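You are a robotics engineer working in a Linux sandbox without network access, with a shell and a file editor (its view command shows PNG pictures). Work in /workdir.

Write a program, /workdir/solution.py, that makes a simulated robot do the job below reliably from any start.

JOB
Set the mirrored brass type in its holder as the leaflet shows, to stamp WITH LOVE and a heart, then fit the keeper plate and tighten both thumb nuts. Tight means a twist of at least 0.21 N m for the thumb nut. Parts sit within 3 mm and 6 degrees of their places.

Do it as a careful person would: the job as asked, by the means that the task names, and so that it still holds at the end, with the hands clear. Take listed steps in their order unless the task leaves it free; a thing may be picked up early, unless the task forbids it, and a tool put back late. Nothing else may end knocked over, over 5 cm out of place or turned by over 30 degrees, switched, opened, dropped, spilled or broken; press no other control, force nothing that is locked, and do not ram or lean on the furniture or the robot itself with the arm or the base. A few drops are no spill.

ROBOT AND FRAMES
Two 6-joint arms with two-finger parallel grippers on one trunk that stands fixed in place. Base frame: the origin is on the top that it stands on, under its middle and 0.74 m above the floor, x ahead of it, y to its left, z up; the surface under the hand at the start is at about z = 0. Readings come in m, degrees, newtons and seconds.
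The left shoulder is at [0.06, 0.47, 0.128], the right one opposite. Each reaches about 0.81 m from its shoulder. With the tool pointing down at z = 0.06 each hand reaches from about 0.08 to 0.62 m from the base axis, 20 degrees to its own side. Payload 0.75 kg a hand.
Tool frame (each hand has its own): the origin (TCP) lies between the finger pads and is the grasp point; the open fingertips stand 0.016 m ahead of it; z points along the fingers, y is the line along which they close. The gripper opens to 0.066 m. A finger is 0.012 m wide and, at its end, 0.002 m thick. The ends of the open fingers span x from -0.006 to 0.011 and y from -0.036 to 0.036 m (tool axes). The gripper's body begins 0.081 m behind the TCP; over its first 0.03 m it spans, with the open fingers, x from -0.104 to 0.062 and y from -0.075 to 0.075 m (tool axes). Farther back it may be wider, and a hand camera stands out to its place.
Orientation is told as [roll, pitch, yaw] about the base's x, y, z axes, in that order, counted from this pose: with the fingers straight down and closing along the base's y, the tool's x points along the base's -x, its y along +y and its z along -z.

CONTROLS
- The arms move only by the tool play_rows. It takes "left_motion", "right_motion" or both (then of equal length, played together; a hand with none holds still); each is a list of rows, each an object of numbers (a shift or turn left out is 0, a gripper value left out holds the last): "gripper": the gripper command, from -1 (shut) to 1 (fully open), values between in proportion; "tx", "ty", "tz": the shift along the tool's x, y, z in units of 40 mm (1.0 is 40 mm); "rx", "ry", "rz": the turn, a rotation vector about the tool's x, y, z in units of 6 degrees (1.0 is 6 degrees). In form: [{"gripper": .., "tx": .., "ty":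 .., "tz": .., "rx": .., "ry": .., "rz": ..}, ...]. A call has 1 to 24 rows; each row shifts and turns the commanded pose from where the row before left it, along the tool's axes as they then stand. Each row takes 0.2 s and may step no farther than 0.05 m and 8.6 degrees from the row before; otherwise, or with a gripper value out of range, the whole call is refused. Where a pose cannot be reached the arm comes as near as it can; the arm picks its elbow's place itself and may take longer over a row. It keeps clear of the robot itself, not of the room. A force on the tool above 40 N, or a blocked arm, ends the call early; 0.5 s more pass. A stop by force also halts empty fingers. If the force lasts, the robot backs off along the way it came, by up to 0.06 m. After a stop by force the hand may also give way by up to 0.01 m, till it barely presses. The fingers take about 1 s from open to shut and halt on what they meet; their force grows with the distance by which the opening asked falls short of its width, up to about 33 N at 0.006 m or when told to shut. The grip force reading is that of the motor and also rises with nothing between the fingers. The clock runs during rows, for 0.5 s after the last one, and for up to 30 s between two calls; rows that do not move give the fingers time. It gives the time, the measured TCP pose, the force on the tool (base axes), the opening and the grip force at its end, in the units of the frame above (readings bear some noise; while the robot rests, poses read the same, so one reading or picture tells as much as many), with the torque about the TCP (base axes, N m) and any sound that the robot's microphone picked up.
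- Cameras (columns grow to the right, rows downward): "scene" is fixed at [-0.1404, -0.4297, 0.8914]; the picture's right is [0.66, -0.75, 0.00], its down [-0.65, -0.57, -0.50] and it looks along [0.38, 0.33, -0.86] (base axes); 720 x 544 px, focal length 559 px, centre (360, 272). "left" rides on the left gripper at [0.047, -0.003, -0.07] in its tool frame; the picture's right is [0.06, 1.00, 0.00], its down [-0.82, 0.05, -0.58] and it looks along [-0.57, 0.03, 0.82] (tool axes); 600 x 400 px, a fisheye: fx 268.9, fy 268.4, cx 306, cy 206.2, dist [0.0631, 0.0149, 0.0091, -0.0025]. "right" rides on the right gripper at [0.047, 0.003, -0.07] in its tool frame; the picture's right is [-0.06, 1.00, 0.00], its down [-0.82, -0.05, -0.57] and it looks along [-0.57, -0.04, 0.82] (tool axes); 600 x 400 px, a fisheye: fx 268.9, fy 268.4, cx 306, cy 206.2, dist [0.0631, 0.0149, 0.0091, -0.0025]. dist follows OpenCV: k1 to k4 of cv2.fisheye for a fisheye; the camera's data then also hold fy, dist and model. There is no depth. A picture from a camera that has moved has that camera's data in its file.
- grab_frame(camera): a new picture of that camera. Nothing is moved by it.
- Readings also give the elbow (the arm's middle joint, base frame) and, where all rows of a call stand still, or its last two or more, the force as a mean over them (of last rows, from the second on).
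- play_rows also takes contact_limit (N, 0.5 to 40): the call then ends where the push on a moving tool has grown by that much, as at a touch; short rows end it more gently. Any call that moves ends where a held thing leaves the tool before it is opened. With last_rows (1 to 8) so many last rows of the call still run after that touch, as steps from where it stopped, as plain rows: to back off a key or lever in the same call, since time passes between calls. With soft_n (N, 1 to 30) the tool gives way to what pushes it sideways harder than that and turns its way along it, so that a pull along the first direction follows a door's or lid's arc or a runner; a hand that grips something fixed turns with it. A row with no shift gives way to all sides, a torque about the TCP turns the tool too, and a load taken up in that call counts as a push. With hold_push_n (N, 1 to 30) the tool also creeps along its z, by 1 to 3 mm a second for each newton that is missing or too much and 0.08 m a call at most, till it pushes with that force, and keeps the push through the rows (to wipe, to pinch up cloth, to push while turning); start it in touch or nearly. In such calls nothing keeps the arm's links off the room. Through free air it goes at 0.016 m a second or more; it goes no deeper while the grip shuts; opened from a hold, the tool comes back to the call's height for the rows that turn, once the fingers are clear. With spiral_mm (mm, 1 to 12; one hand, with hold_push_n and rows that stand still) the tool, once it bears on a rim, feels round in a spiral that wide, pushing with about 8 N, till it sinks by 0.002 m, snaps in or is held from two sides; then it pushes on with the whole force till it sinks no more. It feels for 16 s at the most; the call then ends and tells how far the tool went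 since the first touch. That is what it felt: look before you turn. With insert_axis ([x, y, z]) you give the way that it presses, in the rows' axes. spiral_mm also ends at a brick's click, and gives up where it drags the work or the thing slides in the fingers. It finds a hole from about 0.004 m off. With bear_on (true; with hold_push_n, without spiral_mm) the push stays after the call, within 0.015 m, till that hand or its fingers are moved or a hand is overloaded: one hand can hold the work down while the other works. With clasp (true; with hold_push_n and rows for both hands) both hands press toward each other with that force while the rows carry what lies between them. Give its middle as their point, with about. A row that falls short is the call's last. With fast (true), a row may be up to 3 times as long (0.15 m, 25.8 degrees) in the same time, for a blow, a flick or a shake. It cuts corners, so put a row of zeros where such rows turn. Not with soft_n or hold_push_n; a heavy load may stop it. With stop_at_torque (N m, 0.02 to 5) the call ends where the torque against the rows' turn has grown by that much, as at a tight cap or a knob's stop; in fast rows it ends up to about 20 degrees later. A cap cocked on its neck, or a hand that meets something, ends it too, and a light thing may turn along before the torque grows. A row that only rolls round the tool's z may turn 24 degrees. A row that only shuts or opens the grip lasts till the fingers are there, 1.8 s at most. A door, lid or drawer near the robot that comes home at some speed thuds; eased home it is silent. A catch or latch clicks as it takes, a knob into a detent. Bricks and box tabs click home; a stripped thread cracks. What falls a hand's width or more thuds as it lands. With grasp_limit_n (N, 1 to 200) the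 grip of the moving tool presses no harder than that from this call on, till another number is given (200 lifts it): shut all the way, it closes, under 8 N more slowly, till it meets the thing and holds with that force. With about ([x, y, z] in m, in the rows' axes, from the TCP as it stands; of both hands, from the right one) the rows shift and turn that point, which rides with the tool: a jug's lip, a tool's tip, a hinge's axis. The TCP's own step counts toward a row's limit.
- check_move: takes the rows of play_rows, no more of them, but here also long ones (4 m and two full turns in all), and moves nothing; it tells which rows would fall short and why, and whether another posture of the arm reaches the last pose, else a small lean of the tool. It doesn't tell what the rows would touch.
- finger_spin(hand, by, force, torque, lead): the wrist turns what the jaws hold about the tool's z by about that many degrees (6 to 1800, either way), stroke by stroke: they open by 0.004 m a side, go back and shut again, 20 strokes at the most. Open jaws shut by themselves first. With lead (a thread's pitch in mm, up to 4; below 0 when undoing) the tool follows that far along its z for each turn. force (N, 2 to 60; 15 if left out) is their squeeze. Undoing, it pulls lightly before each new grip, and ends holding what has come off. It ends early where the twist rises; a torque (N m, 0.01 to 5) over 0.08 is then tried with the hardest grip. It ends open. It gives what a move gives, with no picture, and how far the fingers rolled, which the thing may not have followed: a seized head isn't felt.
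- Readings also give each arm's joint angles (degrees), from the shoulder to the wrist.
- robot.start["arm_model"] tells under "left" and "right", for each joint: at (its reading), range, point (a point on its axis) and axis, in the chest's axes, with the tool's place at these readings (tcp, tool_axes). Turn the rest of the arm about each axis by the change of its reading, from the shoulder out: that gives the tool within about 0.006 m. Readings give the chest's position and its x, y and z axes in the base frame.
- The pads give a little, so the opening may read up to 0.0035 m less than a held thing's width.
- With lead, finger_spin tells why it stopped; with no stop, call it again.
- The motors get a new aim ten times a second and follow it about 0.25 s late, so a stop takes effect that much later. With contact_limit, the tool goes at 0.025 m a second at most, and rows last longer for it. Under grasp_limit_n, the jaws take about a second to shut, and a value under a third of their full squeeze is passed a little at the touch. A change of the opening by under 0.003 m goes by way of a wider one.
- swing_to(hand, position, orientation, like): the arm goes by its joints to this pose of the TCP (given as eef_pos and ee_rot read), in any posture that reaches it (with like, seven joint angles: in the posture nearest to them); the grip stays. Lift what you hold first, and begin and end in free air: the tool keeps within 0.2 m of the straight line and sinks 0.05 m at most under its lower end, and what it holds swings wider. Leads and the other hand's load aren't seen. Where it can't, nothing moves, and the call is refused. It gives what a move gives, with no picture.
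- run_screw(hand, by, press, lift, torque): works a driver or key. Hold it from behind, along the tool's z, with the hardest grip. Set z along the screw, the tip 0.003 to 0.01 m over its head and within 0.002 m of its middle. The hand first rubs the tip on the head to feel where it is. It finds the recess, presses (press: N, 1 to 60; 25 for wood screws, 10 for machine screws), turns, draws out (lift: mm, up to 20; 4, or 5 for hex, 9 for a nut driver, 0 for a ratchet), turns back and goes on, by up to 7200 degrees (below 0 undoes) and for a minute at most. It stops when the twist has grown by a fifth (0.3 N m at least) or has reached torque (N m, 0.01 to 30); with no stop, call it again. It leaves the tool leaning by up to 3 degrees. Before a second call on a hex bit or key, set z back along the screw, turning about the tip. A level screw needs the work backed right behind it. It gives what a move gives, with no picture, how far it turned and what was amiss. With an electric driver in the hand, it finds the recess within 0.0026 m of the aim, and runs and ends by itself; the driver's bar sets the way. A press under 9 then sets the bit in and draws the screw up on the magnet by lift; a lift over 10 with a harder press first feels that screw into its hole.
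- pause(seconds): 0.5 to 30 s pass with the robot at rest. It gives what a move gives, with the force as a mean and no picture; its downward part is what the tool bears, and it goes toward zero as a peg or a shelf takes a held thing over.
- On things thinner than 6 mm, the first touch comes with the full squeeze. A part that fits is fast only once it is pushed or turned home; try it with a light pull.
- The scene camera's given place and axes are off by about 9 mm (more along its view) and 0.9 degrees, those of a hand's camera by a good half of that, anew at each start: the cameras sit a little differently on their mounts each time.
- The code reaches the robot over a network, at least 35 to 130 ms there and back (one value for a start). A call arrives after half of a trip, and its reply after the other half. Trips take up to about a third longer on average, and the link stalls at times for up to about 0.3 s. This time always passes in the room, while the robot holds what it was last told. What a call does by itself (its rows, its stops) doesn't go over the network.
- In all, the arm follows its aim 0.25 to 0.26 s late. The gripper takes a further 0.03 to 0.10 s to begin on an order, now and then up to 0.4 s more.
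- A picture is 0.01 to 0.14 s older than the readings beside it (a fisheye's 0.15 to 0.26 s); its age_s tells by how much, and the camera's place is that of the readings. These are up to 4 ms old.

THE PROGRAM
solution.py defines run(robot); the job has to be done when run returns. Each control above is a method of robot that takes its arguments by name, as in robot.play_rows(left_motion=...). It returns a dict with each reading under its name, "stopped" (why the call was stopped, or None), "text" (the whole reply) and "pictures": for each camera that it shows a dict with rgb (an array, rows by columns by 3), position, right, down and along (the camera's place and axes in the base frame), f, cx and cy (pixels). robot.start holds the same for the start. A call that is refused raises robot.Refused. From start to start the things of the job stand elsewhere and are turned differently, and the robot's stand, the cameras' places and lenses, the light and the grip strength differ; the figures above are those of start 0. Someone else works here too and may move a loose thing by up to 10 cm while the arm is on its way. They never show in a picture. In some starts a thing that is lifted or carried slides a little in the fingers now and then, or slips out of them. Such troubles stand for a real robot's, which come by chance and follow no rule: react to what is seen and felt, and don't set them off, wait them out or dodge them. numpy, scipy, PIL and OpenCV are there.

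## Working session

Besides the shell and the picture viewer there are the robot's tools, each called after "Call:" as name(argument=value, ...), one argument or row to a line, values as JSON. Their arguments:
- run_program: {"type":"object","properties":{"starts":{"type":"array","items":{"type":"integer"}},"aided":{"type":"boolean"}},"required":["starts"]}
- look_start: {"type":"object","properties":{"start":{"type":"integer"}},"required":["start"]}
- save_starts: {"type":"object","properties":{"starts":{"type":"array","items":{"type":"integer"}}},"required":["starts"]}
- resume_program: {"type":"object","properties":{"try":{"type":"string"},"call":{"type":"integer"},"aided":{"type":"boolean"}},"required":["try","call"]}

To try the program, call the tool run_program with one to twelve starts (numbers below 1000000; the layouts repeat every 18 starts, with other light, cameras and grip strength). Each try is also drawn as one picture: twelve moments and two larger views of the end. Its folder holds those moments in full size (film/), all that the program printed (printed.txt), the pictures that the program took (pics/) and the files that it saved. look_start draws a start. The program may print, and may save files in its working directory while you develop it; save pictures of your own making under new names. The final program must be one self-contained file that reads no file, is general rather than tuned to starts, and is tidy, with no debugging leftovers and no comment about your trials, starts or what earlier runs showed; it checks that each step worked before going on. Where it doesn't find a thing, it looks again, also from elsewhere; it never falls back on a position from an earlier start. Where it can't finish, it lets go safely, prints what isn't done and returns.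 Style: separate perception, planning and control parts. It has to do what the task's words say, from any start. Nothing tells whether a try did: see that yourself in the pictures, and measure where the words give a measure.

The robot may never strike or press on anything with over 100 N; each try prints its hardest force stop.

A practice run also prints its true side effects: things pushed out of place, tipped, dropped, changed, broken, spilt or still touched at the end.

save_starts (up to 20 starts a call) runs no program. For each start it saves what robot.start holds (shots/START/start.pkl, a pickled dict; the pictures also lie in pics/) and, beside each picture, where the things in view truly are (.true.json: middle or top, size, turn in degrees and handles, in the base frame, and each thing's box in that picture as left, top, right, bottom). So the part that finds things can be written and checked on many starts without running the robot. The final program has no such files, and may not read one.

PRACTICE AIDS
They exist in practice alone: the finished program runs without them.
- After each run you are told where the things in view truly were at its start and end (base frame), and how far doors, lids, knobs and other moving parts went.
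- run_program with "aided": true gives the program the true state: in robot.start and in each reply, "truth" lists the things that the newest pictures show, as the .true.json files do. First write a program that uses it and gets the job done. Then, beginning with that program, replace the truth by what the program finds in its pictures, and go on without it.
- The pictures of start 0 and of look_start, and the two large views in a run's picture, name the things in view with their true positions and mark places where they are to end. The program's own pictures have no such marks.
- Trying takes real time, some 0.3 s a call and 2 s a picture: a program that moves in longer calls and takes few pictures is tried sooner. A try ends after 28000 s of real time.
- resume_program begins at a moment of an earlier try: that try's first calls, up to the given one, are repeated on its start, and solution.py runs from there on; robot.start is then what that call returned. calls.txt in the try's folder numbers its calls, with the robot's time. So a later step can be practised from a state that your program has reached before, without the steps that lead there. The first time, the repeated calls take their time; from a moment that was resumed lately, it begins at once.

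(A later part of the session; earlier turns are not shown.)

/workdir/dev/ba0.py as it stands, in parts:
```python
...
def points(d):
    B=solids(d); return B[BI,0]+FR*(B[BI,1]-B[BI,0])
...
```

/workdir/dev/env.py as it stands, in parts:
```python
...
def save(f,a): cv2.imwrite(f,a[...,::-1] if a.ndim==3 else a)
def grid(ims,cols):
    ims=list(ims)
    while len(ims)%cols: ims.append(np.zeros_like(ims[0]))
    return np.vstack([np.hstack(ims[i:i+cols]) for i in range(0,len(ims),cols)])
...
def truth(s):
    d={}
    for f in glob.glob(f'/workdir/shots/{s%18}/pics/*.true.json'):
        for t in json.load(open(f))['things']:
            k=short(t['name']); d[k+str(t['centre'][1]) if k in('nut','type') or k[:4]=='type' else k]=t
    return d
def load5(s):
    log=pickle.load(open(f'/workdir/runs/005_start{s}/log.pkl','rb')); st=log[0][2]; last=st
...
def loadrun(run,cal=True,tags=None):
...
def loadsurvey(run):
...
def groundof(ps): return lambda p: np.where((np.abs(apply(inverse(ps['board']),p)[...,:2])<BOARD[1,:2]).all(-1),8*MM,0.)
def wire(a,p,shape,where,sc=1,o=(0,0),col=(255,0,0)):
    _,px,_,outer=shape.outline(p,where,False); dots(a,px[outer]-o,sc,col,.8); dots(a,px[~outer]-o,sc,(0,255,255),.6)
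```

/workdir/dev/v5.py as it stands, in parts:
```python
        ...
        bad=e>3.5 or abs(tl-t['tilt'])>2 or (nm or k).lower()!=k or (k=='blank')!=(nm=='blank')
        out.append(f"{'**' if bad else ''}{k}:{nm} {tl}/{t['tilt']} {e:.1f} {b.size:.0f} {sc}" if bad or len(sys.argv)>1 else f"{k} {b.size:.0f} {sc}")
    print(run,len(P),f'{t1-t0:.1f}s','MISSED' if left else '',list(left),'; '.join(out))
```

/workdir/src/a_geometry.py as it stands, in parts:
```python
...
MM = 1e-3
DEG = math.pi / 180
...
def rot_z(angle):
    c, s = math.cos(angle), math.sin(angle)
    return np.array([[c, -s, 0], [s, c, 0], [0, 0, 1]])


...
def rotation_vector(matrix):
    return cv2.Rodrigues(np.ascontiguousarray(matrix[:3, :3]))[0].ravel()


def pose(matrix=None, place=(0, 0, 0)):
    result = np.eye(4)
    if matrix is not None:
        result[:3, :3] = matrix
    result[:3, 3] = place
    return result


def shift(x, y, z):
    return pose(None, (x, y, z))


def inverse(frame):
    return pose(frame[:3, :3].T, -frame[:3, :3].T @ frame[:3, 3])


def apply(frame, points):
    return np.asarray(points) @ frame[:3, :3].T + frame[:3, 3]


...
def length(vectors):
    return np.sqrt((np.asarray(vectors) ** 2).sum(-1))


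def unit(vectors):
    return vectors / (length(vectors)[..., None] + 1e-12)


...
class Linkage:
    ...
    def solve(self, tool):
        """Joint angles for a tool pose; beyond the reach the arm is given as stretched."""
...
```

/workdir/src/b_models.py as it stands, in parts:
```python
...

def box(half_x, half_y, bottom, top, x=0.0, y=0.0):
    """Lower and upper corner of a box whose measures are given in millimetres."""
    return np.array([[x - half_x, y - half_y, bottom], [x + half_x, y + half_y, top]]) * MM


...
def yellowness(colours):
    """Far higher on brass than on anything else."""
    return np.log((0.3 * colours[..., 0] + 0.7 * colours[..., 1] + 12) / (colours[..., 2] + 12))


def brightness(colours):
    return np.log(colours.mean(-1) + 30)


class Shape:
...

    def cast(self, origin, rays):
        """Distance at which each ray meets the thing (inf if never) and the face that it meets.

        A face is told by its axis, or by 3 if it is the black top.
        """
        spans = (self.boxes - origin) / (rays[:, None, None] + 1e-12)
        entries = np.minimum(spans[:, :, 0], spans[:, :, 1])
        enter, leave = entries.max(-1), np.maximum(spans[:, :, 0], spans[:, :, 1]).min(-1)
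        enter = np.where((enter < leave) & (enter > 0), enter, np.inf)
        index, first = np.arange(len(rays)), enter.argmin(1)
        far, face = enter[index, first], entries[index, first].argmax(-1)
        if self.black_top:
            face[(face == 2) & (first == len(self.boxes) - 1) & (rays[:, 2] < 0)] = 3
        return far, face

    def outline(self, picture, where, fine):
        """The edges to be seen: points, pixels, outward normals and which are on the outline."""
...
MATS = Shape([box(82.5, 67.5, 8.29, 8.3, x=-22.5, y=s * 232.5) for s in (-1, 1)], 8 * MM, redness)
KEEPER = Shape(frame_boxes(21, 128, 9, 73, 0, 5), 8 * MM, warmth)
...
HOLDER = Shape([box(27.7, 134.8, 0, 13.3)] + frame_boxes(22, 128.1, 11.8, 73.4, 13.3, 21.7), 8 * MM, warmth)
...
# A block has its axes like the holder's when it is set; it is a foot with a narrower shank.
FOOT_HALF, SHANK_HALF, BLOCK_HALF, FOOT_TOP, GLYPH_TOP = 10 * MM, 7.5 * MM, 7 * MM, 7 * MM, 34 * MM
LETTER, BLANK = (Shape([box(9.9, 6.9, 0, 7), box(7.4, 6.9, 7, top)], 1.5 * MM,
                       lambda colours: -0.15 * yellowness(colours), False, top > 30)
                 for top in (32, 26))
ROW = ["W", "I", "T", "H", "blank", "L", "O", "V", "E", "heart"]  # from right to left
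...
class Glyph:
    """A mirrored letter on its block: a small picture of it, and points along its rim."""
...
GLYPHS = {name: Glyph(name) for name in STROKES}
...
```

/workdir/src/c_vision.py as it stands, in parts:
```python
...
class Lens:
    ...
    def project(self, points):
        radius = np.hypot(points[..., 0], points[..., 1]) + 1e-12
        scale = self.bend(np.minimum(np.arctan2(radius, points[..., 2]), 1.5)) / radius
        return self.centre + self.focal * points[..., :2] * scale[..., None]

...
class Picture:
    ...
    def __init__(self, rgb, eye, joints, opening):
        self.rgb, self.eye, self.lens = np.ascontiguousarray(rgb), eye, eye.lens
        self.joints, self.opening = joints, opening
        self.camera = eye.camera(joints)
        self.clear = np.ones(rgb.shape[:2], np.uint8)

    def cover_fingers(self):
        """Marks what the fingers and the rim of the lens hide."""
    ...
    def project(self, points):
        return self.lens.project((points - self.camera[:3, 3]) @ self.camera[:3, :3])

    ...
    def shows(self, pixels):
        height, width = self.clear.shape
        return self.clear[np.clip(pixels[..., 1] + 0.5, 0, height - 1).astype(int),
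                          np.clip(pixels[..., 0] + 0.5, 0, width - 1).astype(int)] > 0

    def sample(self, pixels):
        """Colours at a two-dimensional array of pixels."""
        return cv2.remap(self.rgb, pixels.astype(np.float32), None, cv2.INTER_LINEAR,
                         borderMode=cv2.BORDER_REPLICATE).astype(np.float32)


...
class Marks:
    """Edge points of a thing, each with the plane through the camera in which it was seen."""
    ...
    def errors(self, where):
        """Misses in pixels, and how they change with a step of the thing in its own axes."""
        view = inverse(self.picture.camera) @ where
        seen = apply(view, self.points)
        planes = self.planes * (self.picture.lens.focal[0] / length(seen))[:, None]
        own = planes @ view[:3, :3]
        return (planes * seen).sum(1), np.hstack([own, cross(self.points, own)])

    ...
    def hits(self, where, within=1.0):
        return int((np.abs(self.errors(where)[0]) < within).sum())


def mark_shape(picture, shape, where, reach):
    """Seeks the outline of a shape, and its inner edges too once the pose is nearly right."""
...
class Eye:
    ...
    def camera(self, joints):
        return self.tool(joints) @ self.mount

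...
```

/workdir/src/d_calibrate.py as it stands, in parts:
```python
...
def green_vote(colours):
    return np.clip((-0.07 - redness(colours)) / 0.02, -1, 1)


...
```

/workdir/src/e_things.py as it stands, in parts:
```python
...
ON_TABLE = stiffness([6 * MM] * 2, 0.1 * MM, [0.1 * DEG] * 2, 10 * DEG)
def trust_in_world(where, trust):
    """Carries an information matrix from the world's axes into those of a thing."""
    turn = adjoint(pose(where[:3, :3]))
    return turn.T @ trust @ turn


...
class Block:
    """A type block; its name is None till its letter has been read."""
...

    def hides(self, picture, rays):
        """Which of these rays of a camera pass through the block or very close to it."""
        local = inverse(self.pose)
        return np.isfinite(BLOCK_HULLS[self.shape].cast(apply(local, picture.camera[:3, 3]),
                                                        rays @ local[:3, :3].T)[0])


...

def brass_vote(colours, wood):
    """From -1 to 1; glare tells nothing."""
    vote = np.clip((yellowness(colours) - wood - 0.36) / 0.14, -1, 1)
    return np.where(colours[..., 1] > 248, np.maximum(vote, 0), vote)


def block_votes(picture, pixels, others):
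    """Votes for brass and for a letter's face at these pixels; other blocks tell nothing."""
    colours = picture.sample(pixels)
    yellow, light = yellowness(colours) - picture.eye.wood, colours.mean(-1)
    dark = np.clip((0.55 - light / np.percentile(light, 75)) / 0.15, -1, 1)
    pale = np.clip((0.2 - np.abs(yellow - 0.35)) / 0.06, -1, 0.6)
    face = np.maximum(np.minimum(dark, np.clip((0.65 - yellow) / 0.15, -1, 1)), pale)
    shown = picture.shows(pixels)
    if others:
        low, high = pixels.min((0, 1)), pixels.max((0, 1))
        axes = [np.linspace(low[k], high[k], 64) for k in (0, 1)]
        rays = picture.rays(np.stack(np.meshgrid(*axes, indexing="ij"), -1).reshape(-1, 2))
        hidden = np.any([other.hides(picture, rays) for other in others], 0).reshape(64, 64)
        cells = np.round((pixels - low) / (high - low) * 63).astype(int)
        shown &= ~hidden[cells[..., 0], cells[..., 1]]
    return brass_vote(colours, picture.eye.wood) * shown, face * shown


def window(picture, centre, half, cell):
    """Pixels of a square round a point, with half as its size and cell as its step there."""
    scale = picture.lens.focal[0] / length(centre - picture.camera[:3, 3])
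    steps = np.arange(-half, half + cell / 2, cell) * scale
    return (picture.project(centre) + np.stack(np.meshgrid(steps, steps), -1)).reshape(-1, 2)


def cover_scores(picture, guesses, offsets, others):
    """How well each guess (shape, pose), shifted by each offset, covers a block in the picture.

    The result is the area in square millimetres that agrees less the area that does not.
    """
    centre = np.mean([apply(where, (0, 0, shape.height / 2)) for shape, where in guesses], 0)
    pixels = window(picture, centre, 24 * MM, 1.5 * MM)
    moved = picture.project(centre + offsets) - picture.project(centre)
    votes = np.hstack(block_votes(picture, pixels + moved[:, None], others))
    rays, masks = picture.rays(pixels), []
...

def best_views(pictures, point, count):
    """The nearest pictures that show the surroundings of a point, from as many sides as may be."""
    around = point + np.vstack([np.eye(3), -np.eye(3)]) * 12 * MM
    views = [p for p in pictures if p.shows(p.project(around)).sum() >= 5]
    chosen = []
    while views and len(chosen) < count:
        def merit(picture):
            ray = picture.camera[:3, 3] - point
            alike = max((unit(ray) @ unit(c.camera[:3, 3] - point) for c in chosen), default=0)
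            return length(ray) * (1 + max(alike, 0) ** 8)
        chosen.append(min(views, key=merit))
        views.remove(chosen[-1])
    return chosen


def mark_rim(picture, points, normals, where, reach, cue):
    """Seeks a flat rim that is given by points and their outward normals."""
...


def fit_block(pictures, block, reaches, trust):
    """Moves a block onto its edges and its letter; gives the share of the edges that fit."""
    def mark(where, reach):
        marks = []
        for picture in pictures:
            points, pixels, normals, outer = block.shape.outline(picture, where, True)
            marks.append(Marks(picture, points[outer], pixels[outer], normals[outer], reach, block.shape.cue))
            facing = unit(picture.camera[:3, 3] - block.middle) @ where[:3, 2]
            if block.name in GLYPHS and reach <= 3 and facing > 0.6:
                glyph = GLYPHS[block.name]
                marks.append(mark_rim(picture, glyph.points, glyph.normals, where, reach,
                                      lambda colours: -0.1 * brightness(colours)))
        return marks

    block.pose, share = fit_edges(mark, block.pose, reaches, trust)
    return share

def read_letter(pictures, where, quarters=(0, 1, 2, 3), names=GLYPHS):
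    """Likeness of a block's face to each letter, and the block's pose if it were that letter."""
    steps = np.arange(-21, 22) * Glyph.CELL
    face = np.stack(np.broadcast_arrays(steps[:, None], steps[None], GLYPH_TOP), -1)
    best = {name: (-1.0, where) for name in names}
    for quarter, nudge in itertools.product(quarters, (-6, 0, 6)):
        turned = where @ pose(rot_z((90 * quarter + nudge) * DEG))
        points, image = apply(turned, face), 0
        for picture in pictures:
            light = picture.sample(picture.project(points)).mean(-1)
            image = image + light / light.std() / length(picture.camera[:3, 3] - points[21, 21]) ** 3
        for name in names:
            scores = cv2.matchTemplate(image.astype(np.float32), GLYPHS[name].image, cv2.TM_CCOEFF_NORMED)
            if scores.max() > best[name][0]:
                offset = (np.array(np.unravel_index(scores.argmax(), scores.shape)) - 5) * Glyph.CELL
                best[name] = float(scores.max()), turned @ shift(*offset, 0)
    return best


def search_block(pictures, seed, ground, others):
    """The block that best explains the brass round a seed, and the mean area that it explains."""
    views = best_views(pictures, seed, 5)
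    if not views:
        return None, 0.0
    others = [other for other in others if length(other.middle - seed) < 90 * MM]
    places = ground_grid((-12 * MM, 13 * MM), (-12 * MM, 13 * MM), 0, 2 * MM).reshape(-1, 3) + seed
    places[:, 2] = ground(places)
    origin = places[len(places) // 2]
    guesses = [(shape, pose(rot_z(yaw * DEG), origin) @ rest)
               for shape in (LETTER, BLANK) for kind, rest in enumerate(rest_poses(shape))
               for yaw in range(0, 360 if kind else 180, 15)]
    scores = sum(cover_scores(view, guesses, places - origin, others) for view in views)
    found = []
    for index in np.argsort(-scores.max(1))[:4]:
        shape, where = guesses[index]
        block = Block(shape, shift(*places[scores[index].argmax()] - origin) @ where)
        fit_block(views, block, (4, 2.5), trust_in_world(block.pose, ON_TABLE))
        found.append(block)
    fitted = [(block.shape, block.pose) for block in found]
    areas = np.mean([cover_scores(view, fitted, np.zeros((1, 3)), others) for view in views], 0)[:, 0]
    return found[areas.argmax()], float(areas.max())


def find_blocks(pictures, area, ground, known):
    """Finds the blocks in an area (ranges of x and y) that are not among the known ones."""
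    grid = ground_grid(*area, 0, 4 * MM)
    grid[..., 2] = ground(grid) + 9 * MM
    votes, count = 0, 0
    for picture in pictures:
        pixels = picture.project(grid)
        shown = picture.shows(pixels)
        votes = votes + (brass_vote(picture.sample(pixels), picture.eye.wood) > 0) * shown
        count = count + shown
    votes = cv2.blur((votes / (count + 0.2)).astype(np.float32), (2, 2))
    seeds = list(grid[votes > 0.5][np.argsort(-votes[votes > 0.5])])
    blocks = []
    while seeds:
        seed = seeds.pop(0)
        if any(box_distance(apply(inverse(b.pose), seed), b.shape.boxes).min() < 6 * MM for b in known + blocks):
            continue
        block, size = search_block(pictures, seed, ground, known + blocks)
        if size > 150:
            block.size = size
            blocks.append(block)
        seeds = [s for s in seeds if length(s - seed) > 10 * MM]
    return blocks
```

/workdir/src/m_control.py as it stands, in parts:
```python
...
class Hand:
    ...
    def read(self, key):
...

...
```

View /tmp/m.png

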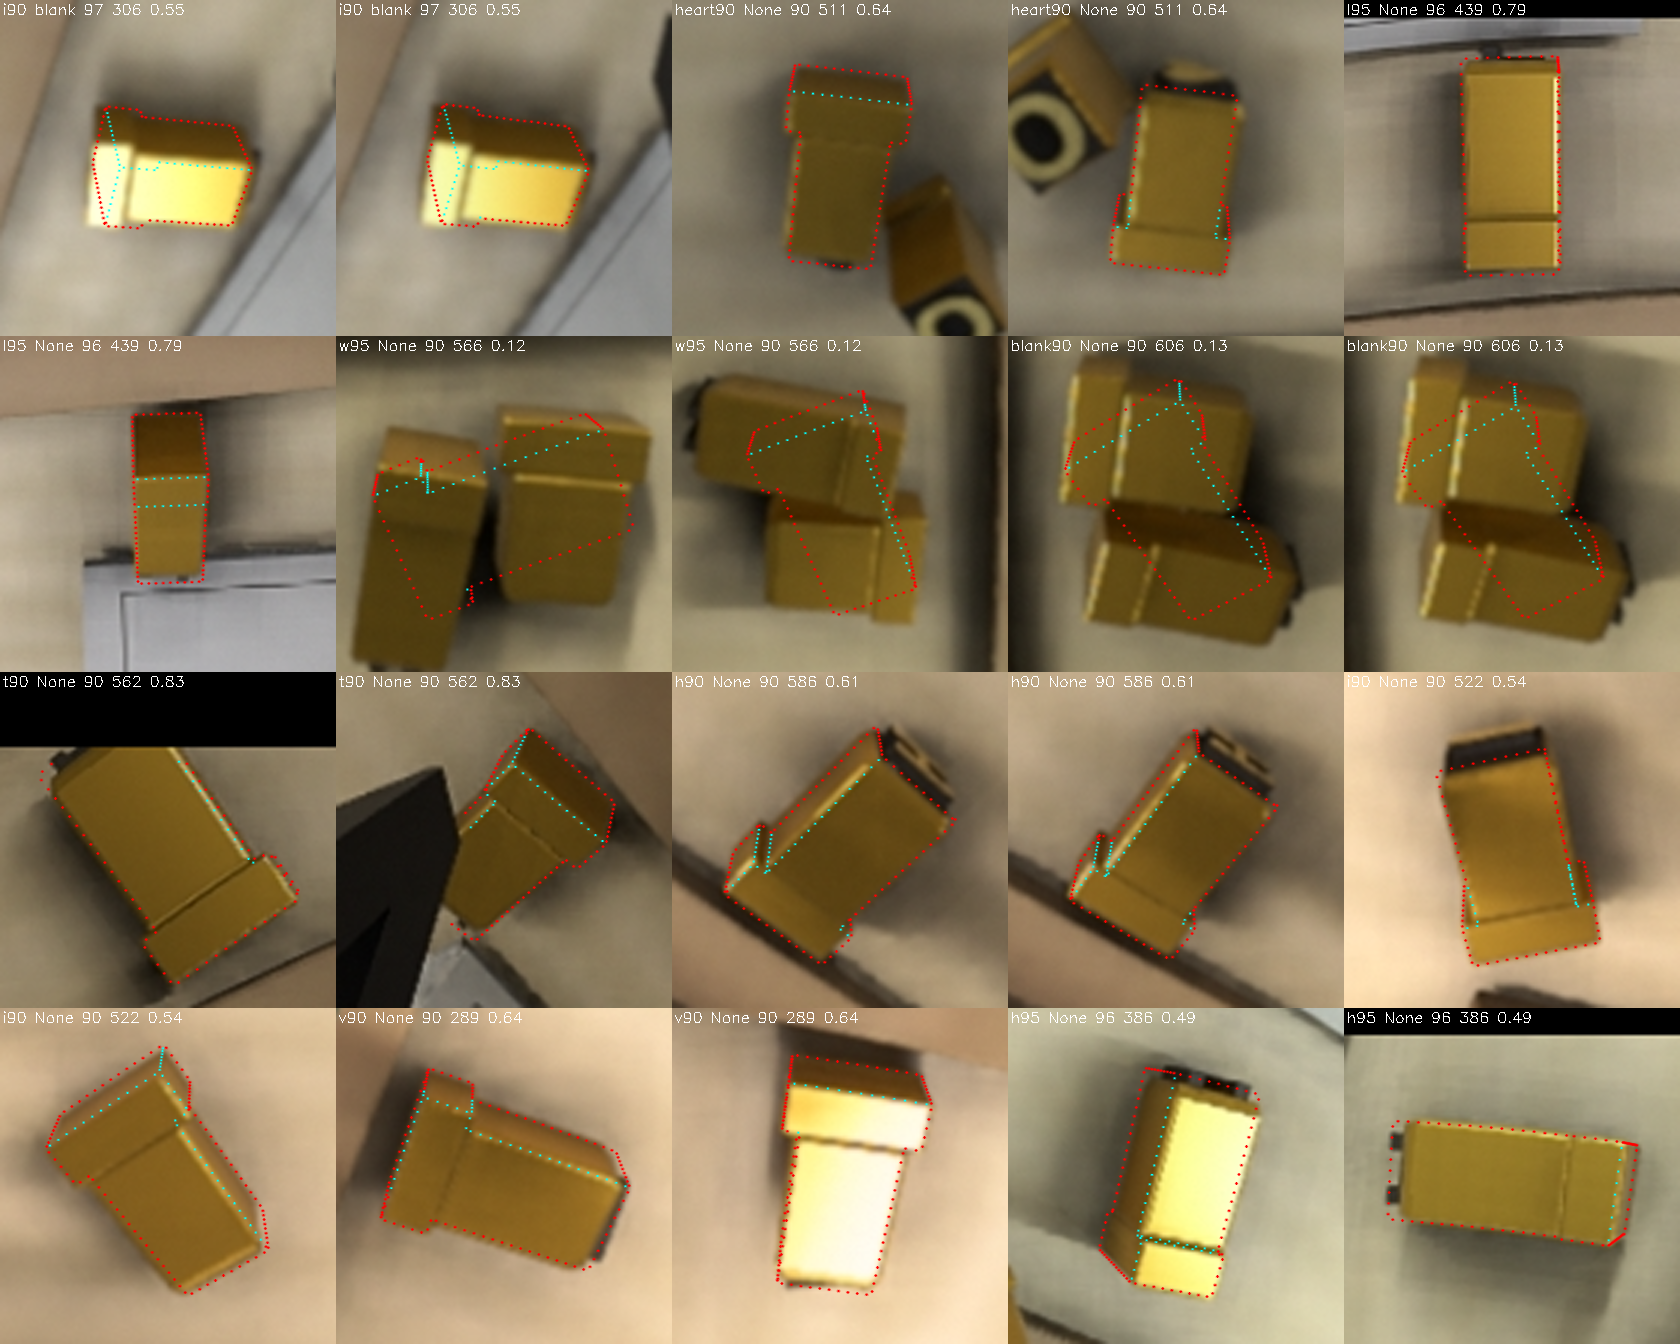

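```bash
cd /workdir; python3 - <<'E'
s=open('src/e_things.py').read()
a=s.index('    def hides(self'); b=s.index('def best_views')
s=s[:a].rstrip()+'''


def brass_vote(colours, wood):
    """From -1 to 1; glare tells nothing."""
    vote = np.clip((yellowness(colours) - wood - 0.36) / 0.14, -1, 1)
    return np.where(colours[..., 1] > 248, np.maximum(vote, 0), vote)


class Patch:
    """A square cut from a picture round a point, with cells of a fixed size at that point."""

    CELL = 1.2 * MM

    def __init__(self, picture, centre, half):
        self.picture, self.size = picture, 2 * round(half / self.CELL) + 1
        self.scale = picture.lens.focal[0] * self.CELL / length(centre - picture.camera[:3, 3])
        self.corner = picture.project(centre) - self.scale * (self.size // 2)
        self.indices = np.stack(np.meshgrid(*[np.arange(self.size)] * 2), -1)

    def cells(self, points):
        return (self.picture.project(points) - self.corner) / self.scale

    def draw(self, shape, where, grow):
        """A block's silhouette: 1 on brass and 2 on its black top."""
        canvas = np.zeros((self.size, self.size), np.uint8)
        corners = np.round(self.cells(apply(where, shape.corners(grow))) * 16).astype(np.int32)
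        for group in corners:
            cv2.fillConvexPoly(canvas, cv2.convexHull(group), 1, shift=4)
        if shape.black_top and (self.picture.camera[:3, 3] - where[:3, 3]) @ where[:3, 2] > shape.height:
            cv2.fillConvexPoly(canvas, cv2.convexHull(corners[-1, 1::2]), 2, shift=4)
        return canvas

    def votes(self, others):
        """Votes for brass and for a letter's face; where other blocks are, nothing is told."""
        pixels = self.corner + self.scale * self.indices
        colours = self.picture.sample(pixels)
        yellow, light = yellowness(colours) - self.picture.eye.wood, colours.mean(-1)
        dark = np.minimum((0.55 - light / np.percentile(light, 75)) / 0.15, (0.65 - yellow) / 0.15)
        pale = np.minimum((0.2 - np.abs(yellow - 0.35)) / 0.06, 0.6)
        shown = self.picture.shows(pixels)
        for other in others:
            shown &= self.draw(other.shape, other.pose, 0.3 * MM) == 0
        return [(vote * shown).astype(np.float32) for vote in
                (brass_vote(colours, self.picture.eye.wood), np.clip(np.maximum(dark, pale), -1, 1))]


def cover_scores(picture, guesses, offsets, others):
    """How well each guess (shape, pose), shifted by each offset, covers a block in the picture.

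    The score is the area in square millimetres that agrees, less the area that does not and
    less the brass just outside the silhouette.
    """
    centre = np.mean([apply(where, (0, 0, shape.height / 2)) for shape, where in guesses], 0)
    inner, outer = Patch(picture, centre, 26 * MM), Patch(picture, centre, 48 * MM)
    brass, face = outer.votes(others)
    places = inner.indices.reshape(-1, 2) + (outer.cells(centre + offsets) - inner.size // 2)[:, None]
    brass, face = (cv2.remap(v, places.astype(np.float32), None, cv2.INTER_LINEAR) for v in (brass, face))
    drawn = np.array([inner.draw(shape, where, -0.5 * MM) for shape, where in guesses])
    ring = np.array([cv2.dilate(d, np.ones((5, 5), np.uint8)) for d in drawn]) * (drawn == 0) > 0
    masks = np.concatenate([drawn == 1, drawn == 2, ring], 1).reshape(len(guesses), -1).astype(np.float32)
    return masks @ np.hstack([brass, face, -1.5 * np.maximum(brass, 0)]).T * (Patch.CELL / MM) ** 2


'''+s[b:]
a=s.index('    found = []\n    for index in np.argsort'); b=s.index('def find_blocks')
s=s[:a]+'''    best, found, shares = scores.max(1), [], []
    for index in np.argsort(-best):
        shape, where = guesses[index]
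        if len(found) == 5 or found and best[index] < 0.7 * best.max():
            break
        where = shift(*places[scores[index].argmax()] - origin) @ where
        if not any(b.shape is shape and alike(b.pose, where) for b in found):
            found.append(Block(shape, where))
            shares.append(fit_block(views, found[-1], (5, 2.5), trust_in_world(where, ON_TABLE)))
    fitted = [(block.shape, block.pose) for block in found]
    areas = np.mean([cover_scores(view, fitted, np.zeros((1, 3)), others) for view in views], 0)[:, 0]
    choice = np.argmax(areas * (np.array(shares) + 0.5))
    return found[choice], float(areas[choice])


'''+s[b:]
s=s.replace('''def search_block(''','''def alike(first, second):
    """Whether two poses of a block are nearly the same, but for half a turn about its length."""
    step = inverse(first) @ second
    return length(step[:3, 3]) < 8 * MM and step[2, 2] > 0.9 and abs(step[0, 0]) > 0.9


def search_block(''')
open('src/e_things.py','w').write(s)
s=open('src/b_models.py').read()
s=s.replace('''    def cast(self, origin, rays):''','''    def corners(self, grow=0.0):
        """The eight corners of each box; every second one is an upper corner."""
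        return np.where(CORNERS, self.boxes[:, 1:] + grow, self.boxes[:, :1] - grow)

    def cast(self, origin, rays):''')
s=s.replace('''def box(half_x''','''CORNERS = np.array(list(itertools.product((False, True), repeat=3)))


def box(half_x''')
s=s.replace("box(7.4, 6.9, 7, top)","box(7.8, 6.9, 7, top)").replace("in (32, 26))","in (30.5, 26))")
open('src/b_models.py','w').write(s)
E
cat > dev/v7.py <<'E'
exec(open('/workdir/dev/env.py').read())
items=[]
for run in ('007_start2','007_start9','008_start1','008_start15','008_start16','008_start6'):
    s=int(run.split('start')[1]); D,eyes,P=loadrun(run,tags=lambda t:t not in('survey','servo','leaf')); T=truth(s); W=D['W']; ps=D['poses']
    E=loadsurvey(run)[0]
    for h in eyes: eyes[h].wood=E[h].wood
    for k in dict.fromkeys(p.tag for p in P):
        t=T[k]
        if k[:3]=='nut' or (s,k)==(15,'h'): continue
        V=[p for p in P if p.tag==k]; c=apply(W,t['centre'])
        b,size=search_block(V,c*[1,1,0]+[0,0,.015],groundof(ps),[])
        if b is None: continue
        for p in V:
            bb=Block(b.shape,b.pose); sh=fit_block([p],bb,(4,2.5,2),trust_in_world(b.pose,ON_TABLE))
            if sh>.6 and (k=='blank')==(b.shape is BLANK): items.append((p,bb))
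print(len(items))
# linear solve for the dimensions: foot x, foot y, foot top, shank x, shank y, top(letter), top(blank), bottom
for lying in (0,1):
  A=np.zeros((8,8)); r=np.zeros(8)
  for p,b in items:
    if b.standing==lying: continue
    pts,px,n,o=b.shape.outline(p,b.pose,True); m=Marks(p,pts[o],px[o],n[o],2.5,b.shape.cue); e,J=m.errors(b.pose); q=m.points; own=J[:,:3]; bx=b.shape.boxes
    near=lambda a,v: np.abs(a-v)<1e-6
    fx=near(abs(q[:,0]),bx[0,1,0]); foot=fx|(q[:,2]<bx[0,1,2]-1e-6)
    K=np.column_stack([fx*np.sign(q[:,0])*own[:,0],foot*near(abs(q[:,1]),bx[0,1,1])*np.sign(q[:,1])*own[:,1],near(q[:,2],bx[0,1,2])*own[:,2],near(abs(q[:,0]),bx[1,1,0])*~foot*np.sign(q[:,0])*own[:,0],~foot*near(abs(q[:,1]),bx[1,1,1])*np.sign(q[:,1])*own[:,1],
       near(q[:,2],bx[1,1,2])*own[:,2]*(b.shape is LETTER),near(q[:,2],bx[1,1,2])*own[:,2]*(b.shape is BLANK),near(q[:,2],0)*own[:,2]*(not lying)])
    w=1/(1+(e/1.2)**2)**2; H=(J.T*w)@J+trust_in_world(b.pose,ON_TABLE)*.3; Pm=np.diag(w)-(J*w[:,None])@np.linalg.solve(H,J.T*w)
    A+=K.T@Pm@K; r+=K.T@Pm@e
  print(lying,'footx footy foottop shankx shanky top blank bottom',-np.linalg.solve(A+np.eye(8)*1e6,r)*1e3,np.sqrt(np.diag(np.linalg.inv(A+np.eye(8)*1e6)))*1e3)
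E
time python3 dev/v7.py
```

```text
Traceback (most recent call last):
  File "/workdir/dev/v7.py", line 11, in <module>
    b,size=search_block(V,c*[1,1,0]+[0,0,.015],groundof(ps),[])
           ~~~~~~~~~~~~^^^^^^^^^^^^^^^^^^^^^^^^^^^^^^^^^^^^^^^^
  File "/workdir/src/e_things.py", line 182, in search_block
    scores = sum(cover_scores(view, guesses, places - origin, others) for view in views)
  File "/workdir/src/e_things.py", line 182, in <genexpr>
    scores = sum(cover_scores(view, guesses, places - origin, others) for view in views)
                 ~~~~~~~~~~~~^^^^^^^^^^^^^^^^^^^^^^^^^^^^^^^^^^^^^^^^
  File "/workdir/src/e_things.py", line 98, in cover_scores
    drawn = np.array([inner.draw(shape, where, -0.5 * MM) for shape, where in guesses])
                      ~~~~~~~~~~^^^^^^^^^^^^^^^^^^^^^^^^^
  File "/workdir/src/e_things.py", line 70, in draw
    cv2.fillConvexPoly(canvas, cv2.convexHull(corners[-1, 1::2]), 2, shift=4)
                               ~~~~~~~~~~~~~~^^^^^^^^^^^^^^^^^^^
cv2.error: OpenCV(4.12.0) /io/opencv/modules/imgproc/src/convhull.cpp:143: error: (-215:Assertion failed) total >= 0 && (depth == CV_32F || depth == CV_32S) in function 'convexHull'


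real	0m0.646s
user	0m0.692s
sys	0m0.056s
```

```bash
cd /workdir; python3 - <<'E'
s=open('src/e_things.py').read()
a=s.index('    def draw(self'); b=s.index('    def votes(self')
s=s[:a]+'''    def draw(self, guesses, grow):
        """The silhouette of each guess (shape, pose): 1 on brass and 2 on a black top."""
        canvases = np.zeros((len(guesses), self.size, self.size), np.uint8)
        boxes = {shape: shape.corners(grow) for shape in (LETTER, BLANK)}
        corners = self.cells(np.array([apply(where, boxes[shape]) for shape, where in guesses]))
        corners = np.round(corners * 16).astype(np.int32)
        for canvas, (foot, shank), (shape, where) in zip(canvases, corners, guesses):
            for group in foot, shank:
                cv2.fillConvexPoly(canvas, cv2.convexHull(group), 1, shift=4)
            if shape.black_top and (self.picture.camera[:3, 3] - where[:3, 3]) @ where[:3, 2] > shape.height:
                cv2.fillConvexPoly(canvas, shank[[1, 3, 7, 5]], 2, shift=4)
        return canvases

'''+s[b:]
s=s.replace('''        for other in others:
            shown &= self.draw(other.shape, other.pose, 0.3 * MM) == 0
''','''        if others:
            shown &= ~self.draw([(other.shape, other.pose) for other in others], 0.3 * MM).any(0)
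''')
s=s.replace("np.array([inner.draw(shape, where, -0.5 * MM) for shape, where in guesses])","inner.draw(guesses, -0.5 * MM)")
open('src/e_things.py','w').write(s)
E
time python3 dev/v7.py
```

```text
65
0 footx footy foottop shankx shanky top blank bottom [-0.06 -0.1   0.43  0.02  0.01  1.45 -0.91  0.44] [0.05 0.05 0.58 0.05 0.03 0.46 0.55 0.58]
1 footx footy foottop shankx shanky top blank bottom [-0.07 -0.02  0.18  0.05  0.01  0.13 -0.   -0.  ] [0.03 0.05 0.11 0.04 0.05 0.06 1.   1.  ]
real	0m10.198s
user	0m13.661s
sys	0m0.427s
```

```bash
cd /workdir; python3 - <<'E'
s=open('src/b_models.py').read()
s=s.replace("box(9.9, 6.9, 0, 7), box(7.8, 6.9, 7, top)], 1.5 * MM","box(9.85, 6.88, 0, 7.2), box(7.85, 6.88, 7.2, top)], 2 * MM").replace("in (30.5, 26))","in (30.7, 25.7))").replace("10 * MM, 7.5 * MM, 7 * MM","10 * MM, 8 * MM, 7 * MM")
open('src/b_models.py','w').write(s)
s=open('src/e_things.py').read()
a=s.index("            marks.append(Marks(picture, points[outer]"); b=s.index("        return marks\n\n    block.pose")
s=s[:a]+'''            facing = unit(picture.camera[:3, 3] - block.middle) @ where[:3, 2]
            if block.name in GLYPHS and reach <= 3 and facing > 0.6:
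                outer &= points[:, 2] < block.shape.height - 0.1 * MM
                glyph = GLYPHS[block.name]
                marks.append(mark_rim(picture, glyph.points, glyph.normals, where, reach,
                                      lambda colours: -0.1 * brightness(colours)))
            marks.append(Marks(picture, points[outer], pixels[outer], normals[outer], reach, block.shape.cue))
'''+s[b:]
open('src/e_things.py','w').write(s)
s=open('dev/env.py').read()
s=s.replace("    return d\ndef load5","""    if 'keeper' in d:
        kx,ky,_=d['keeper']['centre']
        for k,(x,y) in dict(s=(.01,.2),n=(-.045,.2),a=(-.1,.23)).items(): d.setdefault(k,dict(centre=[kx+x,ky+y,.025],yaw=-90,tilt=0,foot_top_z=[.008,.042]))
    return d
def load5""")
s="import os; os.environ['OPENBLAS_NUM_THREADS']='1'\n"+s
open('dev/env.py','w').write(s)
E
time python3 dev/v5.py
```

```text
007_start2 22 4.3s  [] t 484 0.87/0.68 2°; blank 320 ; h 610 ; i 594 ; o 380 0.76/0.44 -7°; w 378 0.68/0.54 4°; heart 333 0.90/0.67 1°; l 369 0.87/0.47 -2°; **v:blank 90/90 4.2 355 ; e 212 0.93/0.66 -1°; n 202 0.98/0.78 2°; a 215 0.96/0.90 1°; s 222 0.97/0.69 2°
007_start9 22 4.7s MISSED ['t'] blank 448 ; w 406 0.73/0.42 -0°; l 471 ; i 406 0.85/0.85 -1°; e 317 0.71/0.55 -4°; heart 520 0.64/0.58 -6°; h 457 ; o 472 0.81/0.47 0°; n 223 0.98/0.76 1°; s 254 0.97/0.67 0°; v 215 0.91/0.79 -1°; a 264 0.97/0.90 0°
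008_start1 22 4.4s MISSED ['l'] blank 480 ; h 286 0.96/0.76 -1°; v 251 0.71/0.57 1°; heart 305 0.94/0.68 -3°; i 291 0.97/0.78 -0°; o 384 0.80/0.46 -1°; w 221 0.79/0.49 1°; e 263 0.95/0.69 -1°; s 226 0.94/0.67 -2°; t 301 0.91/0.72 -1°; a 176 0.96/0.88 0°; n 240 0.97/0.80 0°
008_start15 22 4.4s  [] e 575 0.72/0.54 1°; blank 469 ; **o:blank 90/90 3.5 319 ; l 485 0.66/0.56 -5°; **t:blank 90/90 1.8 214 ; s 315 0.91/0.67 0°; **n:N 0/0 3.8 197 0.95/0.80 -1°; **heart:heart 0/0 6.7 378 0.77/0.57 -1°; i 255 0.94/0.81 -0°; v 168 0.94/0.83 -1°; a 160 0.96/0.88 -0°; **h:None 90/90 5.6 355 ; **w:W 0/0 5.0 177 0.93/0.60 1°
008_start16 22 4.2s MISSED ['n'] blank 436 ; h 518 0.77/0.57 1°; l 476 ; w 377 0.89/0.54 -0°; i 625 ; heart 494 ; o 403 0.60/0.46 8°; e 325 0.91/0.66 -0°; t 285 0.87/0.72 -2°; v 372 0.93/0.82 -0°; a 231 0.95/0.87 1°; s 209 0.95/0.70 -1°
008_start6 22 3.6s MISSED ['n'] **i:T 0/0 0.6 444 0.75/0.74 3°; t 510 ; w 388 ; e 421 0.68/0.54 -1°; blank 401 ; v 578 ; o 274 0.51/0.47 4°; heart 435 0.93/0.70 -4°; **l:T 0/0 0.3 424 0.56/0.51 4°; h 293 0.93/0.70 -2°; s 252 0.95/0.71 -0°; a 212 0.96/0.90 1°
006_start4 22 4.6s  [] blank 508 ; h 430 0.94/0.72 1°; i 677 ; w 297 0.92/0.61 0°; t 401 0.93/0.75 -1°; v 284 0.96/0.86 0°; e 481 0.80/0.63 1°; heart 379 0.88/0.66 0°; o 360 0.80/0.46 7°; a 214 0.96/0.90 -0°; n 204 0.98/0.77 0°; l 295 0.98/0.69 0°; s 183 0.98/0.70 0°
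005_start3 48 6.2s  [] w 453 0.74/0.56 -0°; **i:L 0/0 0.4 568 0.52/0.48 -175°; o 394 0.53/0.48 6°; t 485 0.74/0.64 0°; v 434 0.83/0.72 -2°; blank 507 ; heart 516 ; e 500 0.88/0.65 -0°; s 275 0.93/0.65 0°; l 420 ; h 261 0.97/0.75 0°; n 222 0.97/0.75 -1°; a 208 0.94/0.90 0°
005_start5 48 7.8s  [] s 308 0.93/0.64 -1°; e 539 0.66/0.50 -0°; a 254 0.97/0.90 -1°; t 544 0.63/0.52 -3°; h 532 0.74/0.54 -3°; w 462 ; **blank:None 95/0 11.2 300 ; o 440 ; v 309 0.92/0.79 0°; i 429 0.87/0.80 -2°; heart 423 0.89/0.65 -1°; n 301 0.96/0.73 -0°; l 244 0.83/0.57 -2°
005_start7 48 5.5s  [] e 619 0.81/0.62 0°; w 540 0.69/0.48 -2°; h 615 ; blank 391 ; heart 427 0.89/0.65 -3°; **i:T 0/0 0.7 632 0.72/0.66 -179°; s 400 0.96/0.67 0°; v 329 0.96/0.86 -1°; n 252 0.99/0.77 -0°; l 382 0.87/0.57 1°; t 384 0.85/0.63 0°; a 325 0.97/0.91 0°; o 360 0.84/0.45 -0°
005_start8 48 5.3s MISSED ['t'] h 329 0.89/0.68 1°; l 540 0.86/0.61 -0°; blank 538 ; heart 405 0.91/0.65 1°; **w:E 0/0 0.2 441 0.53/0.49 -84°; **i:T 0/0 0.2 483 0.73/0.67 178°; s 299 0.95/0.66 -0°; e 310 0.80/0.55 -1°; o 502 0.76/0.48 -7°; v 375 0.87/0.76 4°; n 302 0.98/0.76 0°; a 225 0.97/0.90 0°
005_start10 48 9.1s  [] l 689 ; o 351 0.86/0.44 6°; heart 440 0.74/0.61 -0°; **i:T 0/0 0.5 619 0.65/0.57 -179°; e 491 ; blank 389 ; h 539 0.83/0.59 2°; a 355 0.93/0.87 1°; v 452 0.93/0.82 0°; t 430 0.83/0.65 -0°; s 292 0.96/0.67 -0°; n 178 0.97/0.74 -0°; w 178 0.85/0.49 -1°
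005_start11 48 5.5s  [] v 515 0.82/0.70 1°; i 591 ; blank 402 ; h 540 0.68/0.51 -2°; o 516 0.70/0.43 6°; w 297 0.78/0.46 1°; l 298 0.93/0.63 -0°; s 304 0.95/0.66 0°; a 262 0.96/0.90 1°; n 203 0.96/0.73 1°; t 257 0.93/0.77 3°; heart 275 0.94/0.67 0°; e 301 0.93/0.66 -2°
real	2m8.230s
user	2m8.552s
sys	0m4.651s
```

```bash
cd /workdir; python3 - <<'E'
s=open('src/e_things.py').read()
a=s.index('def read_letter'); b=s.index('def alike')
s=s[:a]+'''def read_letter(pictures, where, quarters=(0, 1, 2, 3), names=GLYPHS):
    """Likeness of a block's face to each letter, and the block's pose if it were that letter."""
    steps = np.arange(-20, 21) * Glyph.CELL
    face = np.stack(np.broadcast_arrays(steps[:, None], steps[None], GLYPH_TOP), -1)
    best = {name: (-1.0, where) for name in names}
    for quarter, nudge in itertools.product(quarters, (-7, 0, 7)):
        turned = where @ pose(rot_z((90 * quarter + nudge) * DEG))
        scores, total = dict.fromkeys(names, 0), 0
        for picture in pictures:
            ray = apply(inverse(turned), picture.camera[:3, 3]) - face[20, 20]
            # Only the part of the letter's plane behind which the black plate is seen counts.
            middle = 16 + np.clip(ray[:2] / ray[2], -1, 1) * (GLYPH_TOP - LETTER.height) / Glyph.CELL
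            (top, left), (bottom, right) = np.clip(np.round([middle - (15, 14), middle + (16, 15)]), 0, 33).astype(int)
            light = picture.sample(picture.project(apply(turned, face[top:bottom + 8, left:right + 8]))).mean(-1)
            weight = (unit(ray)[2] / length(ray)) ** 3
            total += weight
            for name in names:
                scores[name] += weight * cv2.matchTemplate(light, GLYPHS[name].image[top:bottom, left:right],
                                                           cv2.TM_CCOEFF_NORMED)
        for name in names:
            if scores[name].max() / total > best[name][0]:
                offset = (np.array(np.unravel_index(scores[name].argmax(), (9, 9))) - 4) * Glyph.CELL
                best[name] = float(scores[name].max() / total), turned @ shift(*offset, 0)
    return best


'''+s[b:]
s=s.replace('''        dark = np.minimum((0.55 - light / np.percentile(light, 75)) / 0.15, (0.65 - yellow) / 0.15)
        pale = np.minimum((0.2 - np.abs(yellow - 0.35)) / 0.06, 0.6)
''','''        dark = np.minimum((0.5 - light / self.picture.light) / 0.12, (0.65 - yellow) / 0.15)
        dark = np.minimum(dark, -green_vote(colours))
        pale = np.minimum((0.2 - np.abs(yellow - 0.35)) / 0.06, 0.6)
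''')
s=s.replace("if size > 150:","if size > 60:")
open('src/e_things.py','w').write(s)
s=open('src/c_vision.py').read()
s=s.replace('''        self.clear = np.ones(rgb.shape[:2], np.uint8)
''','''        self.clear = np.ones(rgb.shape[:2], np.uint8)
        self.light = np.percentile(rgb[20:200:8, 60:540:8].mean(-1), 70)
''')
open('src/c_vision.py','w').write(s)
E
sed -i "s/e:.1f} {b.size/e:.1f}{(apply(W,t['centre'])-b.middle)[:2]*1e3} {b.size/; s/else f\"{k} {b.size:.0f} {sc}\"/else f\"{k} {b.size:.0f} {sc[:9]}\"/" dev/v5.py; time python3 dev/v5.py
```

```text
007_start2 22 4.2s  [] t 422 0.95/0.91; blank 315 ; h 610 ; i 594 ; o 369 0.94/0.66; w 379 0.86/0.60; heart 321 0.96/0.72; l 344 0.93/0.53; **v:blank 90/90 4.2[ 2.95 -3.  ] 355 ; e 184 0.96/0.66; n 254 0.97/0.73; a 278 0.95/0.88; s 243 0.95/0.63
007_start9 22 4.4s  [] blank 448 ; w 406 0.88/0.51; l 471 ; i 387 0.97/0.94; e 308 0.89/0.69; heart 505 0.94/0.77; h 457 ; o 456 0.95/0.61; t 167 0.97/0.81; n 264 0.96/0.71; s 262 0.95/0.63; v 182 0.98/0.86; a 287 0.96/0.87
008_start1 22 3.8s  [] blank 480 ; h 291 0.94/0.73; v 222 0.94/0.83; heart 289 0.95/0.67; i 274 0.98/0.81; o 366 0.87/0.54; w 206 0.92/0.56; e 263 0.94/0.64; s 242 0.92/0.67; l 254 0.98/0.60; t 269 0.97/0.81; a 193 0.95/0.86; n 278 0.92/0.70
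008_start15 22 4.2s  [] e 577 0.83/0.66; blank 469 ; **o:blank 90/90 3.5[3.09 1.53] 319 ; l 456 0.70/0.56; **t:blank 90/90 1.8[0.54 1.77] 214 ; s 332 0.72/0.52; **n:N 0/0 3.8[-3.49 -1.44] 241 0.80/0.64 -1°; **heart:heart 0/0 6.7[-6.63 -1.05] 366 0.77/0.55 -1°; i 230 0.85/0.74; v 133 0.90/0.79; a 209 0.82/0.74; **h:None 90/90 5.6[5.42 1.31] 356 ; **w:W 0/0 5.0[-5.12 -3.55] 187 0.82/0.45 1°
008_start16 22 3.8s  [] blank 436 ; h 517 0.89/0.69; l 476 ; w 385 0.90/0.57; i 625 ; heart 494 ; o 393 0.89/0.59; e 313 0.96/0.66; t 268 0.94/0.79; v 366 0.95/0.84; a 267 0.94/0.85; n 192 0.95/0.73; s 243 0.94/0.61
008_start6 22 3.5s  [] i 397 0.88/0.81; t 510 ; w 388 ; e 407 0.78/0.55; blank 401 ; v 578 ; o 258 0.80/0.51; heart 429 0.95/0.71; l 397 0.79/0.74; h 290 0.88/0.65; s 262 0.73/0.61; n 141 0.92/0.68; a 235 0.94/0.86
006_start4 22 4.5s  [] blank 508 ; h 420 0.97/0.73; i 677 ; w 302 0.92/0.59; t 399 0.96/0.90; v 278 0.96/0.84; e 460 0.95/0.72; heart 361 0.94/0.69; o 349 0.96/0.62; a 240 0.95/0.88; n 241 0.96/0.73; l 306 0.97/0.64; s 231 0.95/0.63
005_start3 48 6.1s  [] w 435 0.80/0.56; i 552 0.92/0.81; o 391 0.92/0.61; t 440 0.96/0.77; v 416 0.94/0.84; blank 507 ; heart 516 ; e 487 0.94/0.69; s 290 0.95/0.64; l 420 ; h 263 0.96/0.73; n 274 0.95/0.67; a 256 0.93/0.88
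005_start5 48 7.4s  [] s 315 0.93/0.62; e 521 0.95/0.77; a 306 0.93/0.86; t 527 0.97/0.96; h 516 0.96/0.72; w 462 ; **blank:None 95/0 11.2[  3.16 -10.8 ] 300 ; o 440 ; v 282 0.98/0.86; i 415 0.98/0.91; heart 412 0.93/0.69; n 330 0.92/0.64; l 225 0.97/0.65
005_start7 48 5.5s  [] e 608 0.94/0.78; w 530 0.92/0.68; h 615 ; blank 391 ; heart 426 0.95/0.67; i 623 0.96/0.95; s 422 0.97/0.63; v 326 0.96/0.86; n 286 0.97/0.71; l 308 0.97/0.57; t 336 0.95/0.79; a 373 0.96/0.87; o 332 0.95/0.55
005_start8 48 4.9s  [] h 308 0.94/0.71; l 529 0.95/0.71; blank 538 ; heart 414 0.97/0.71; w 441 0.90/0.74; i 450 0.94/0.91; s 322 0.94/0.63; e 302 0.96/0.69; o 479 0.93/0.72; v 329 0.95/0.86; n 339 0.95/0.71; a 304 0.95/0.86; t 160 0.96/0.78
005_start10 48 9.2s  [] l 689 ; o 318 0.94/0.52; heart 427 0.94/0.71; i 575 0.92/0.91; e 491 ; blank 393 ; h 522 0.95/0.70; a 370 0.94/0.86; v 402 0.97/0.85; t 407 0.97/0.78; s 309 0.95/0.67; n 210 0.94/0.67; w 179 0.89/0.55
005_start11 48 5.5s  [] v 499 0.93/0.83; i 591 ; blank 402 ; h 527 0.95/0.74; o 504 0.96/0.75; w 281 0.88/0.54; l 254 0.97/0.59; s 323 0.96/0.65; a 326 0.93/0.85; n 238 0.95/0.67; t 243 0.97/0.81; heart 282 0.93/0.66; e 309 0.94/0.65
real	2m29.911s
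user	2m32.654s
sys	0m1.780s
```

```bash
cd /workdir; cat > dev/v8.py <<'E'
exec(open('/workdir/dev/env.py').read())
run=sys.argv[1]; eyes,P,ps,W,T=loadsurvey(run)
print({k:(v[:3,3]*1e3,rotation_vector(v)/DEG) for k,v in ps.items()}, T['keeper']['centre'],T['holder'])
for h,e in eyes.items(): print(h,e.values[:3]*1e3,e.values[3:12]/DEG,e.values[12:15]*1e3,e.values[15:]/DEG)
B=find_blocks(P,((-.06,ps['board'][0,3]+.19),(-.55,.55)),groundof(ps),[])
ims=[]
for i in map(int,sys.argv[2:]):
    p=P[i]; a=cv2.resize(p.rgb[:300],None,fx=1.5,fy=1.5)
    for k,sh in (('board',MATS),('holder',HOLDER),('keeper',KEEPER)): wire(a,p,sh,ps[k],1.5)
    for b in B: wire(a,p,b.shape,b.pose,1.5,col=(0,0,255))
    ims.append(a)
print([ (round(np.mean([m.hits(ps['board'])/max(m.sought,1) for m in mark_shape(p,MATS,ps['board'],3)]),1)) for p in P])
save('/tmp/m.png',grid(ims,2))
E
python3 dev/v8.py 008_start15 0 1 2 3 13 14
```

```text
{'board': (array([331.23, -34.79,   0.  ]), array([-0.  ,  0.  ,  1.52])), 'holder': (array([167.98, -96.67,   0.43]), array([-0.06,  0.21, -1.27])), 'keeper': (array([348.86, -34.85,  19.59]), array([-0.1 ,  1.05,  0.9 ]))} [0.343, -0.039, 0.023] {'name': 'steel type holder', 'centre': [0.162, -0.099, 0.019], 'size': [0.27, 0.056, 0.038], 'yaw': 88.0, 'tilt': 0, 'foot_top_z': [0.0, 0.038], 'box': [5, -134, 275, -11]}
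left [ 0.02  0.43 -0.25] [ 0.31 -0.2   0.02  0.23 -0.09  0.28  1.07 -0.61  2.75] [ 0.26  0.42 -1.21] [ 0.21 -0.07  0.03]
right [ 0.02 -0.48 -1.63] [ 0.42 -0.1  -0.02 -0.47  0.54 -0.46  2.92 -2.08  2.26] [-0.13 -0.15 -2.06] [-0.1   0.03  0.02]
[np.float64(1.0), np.float64(0.7), np.float64(1.0), np.float64(1.0), np.float64(1.0), np.float64(0.2), np.float64(0.9), np.float64(0.9), np.float64(0.9), np.float64(1.0), np.float64(0.3), np.float64(0.9), np.float64(0.9), np.float64(1.0), np.float64(0.8), np.float64(0.9), np.float64(1.0), np.float64(1.0), np.float64(0.6), np.float64(0.9), np.float64(1.0), np.float64(0.6)]
```

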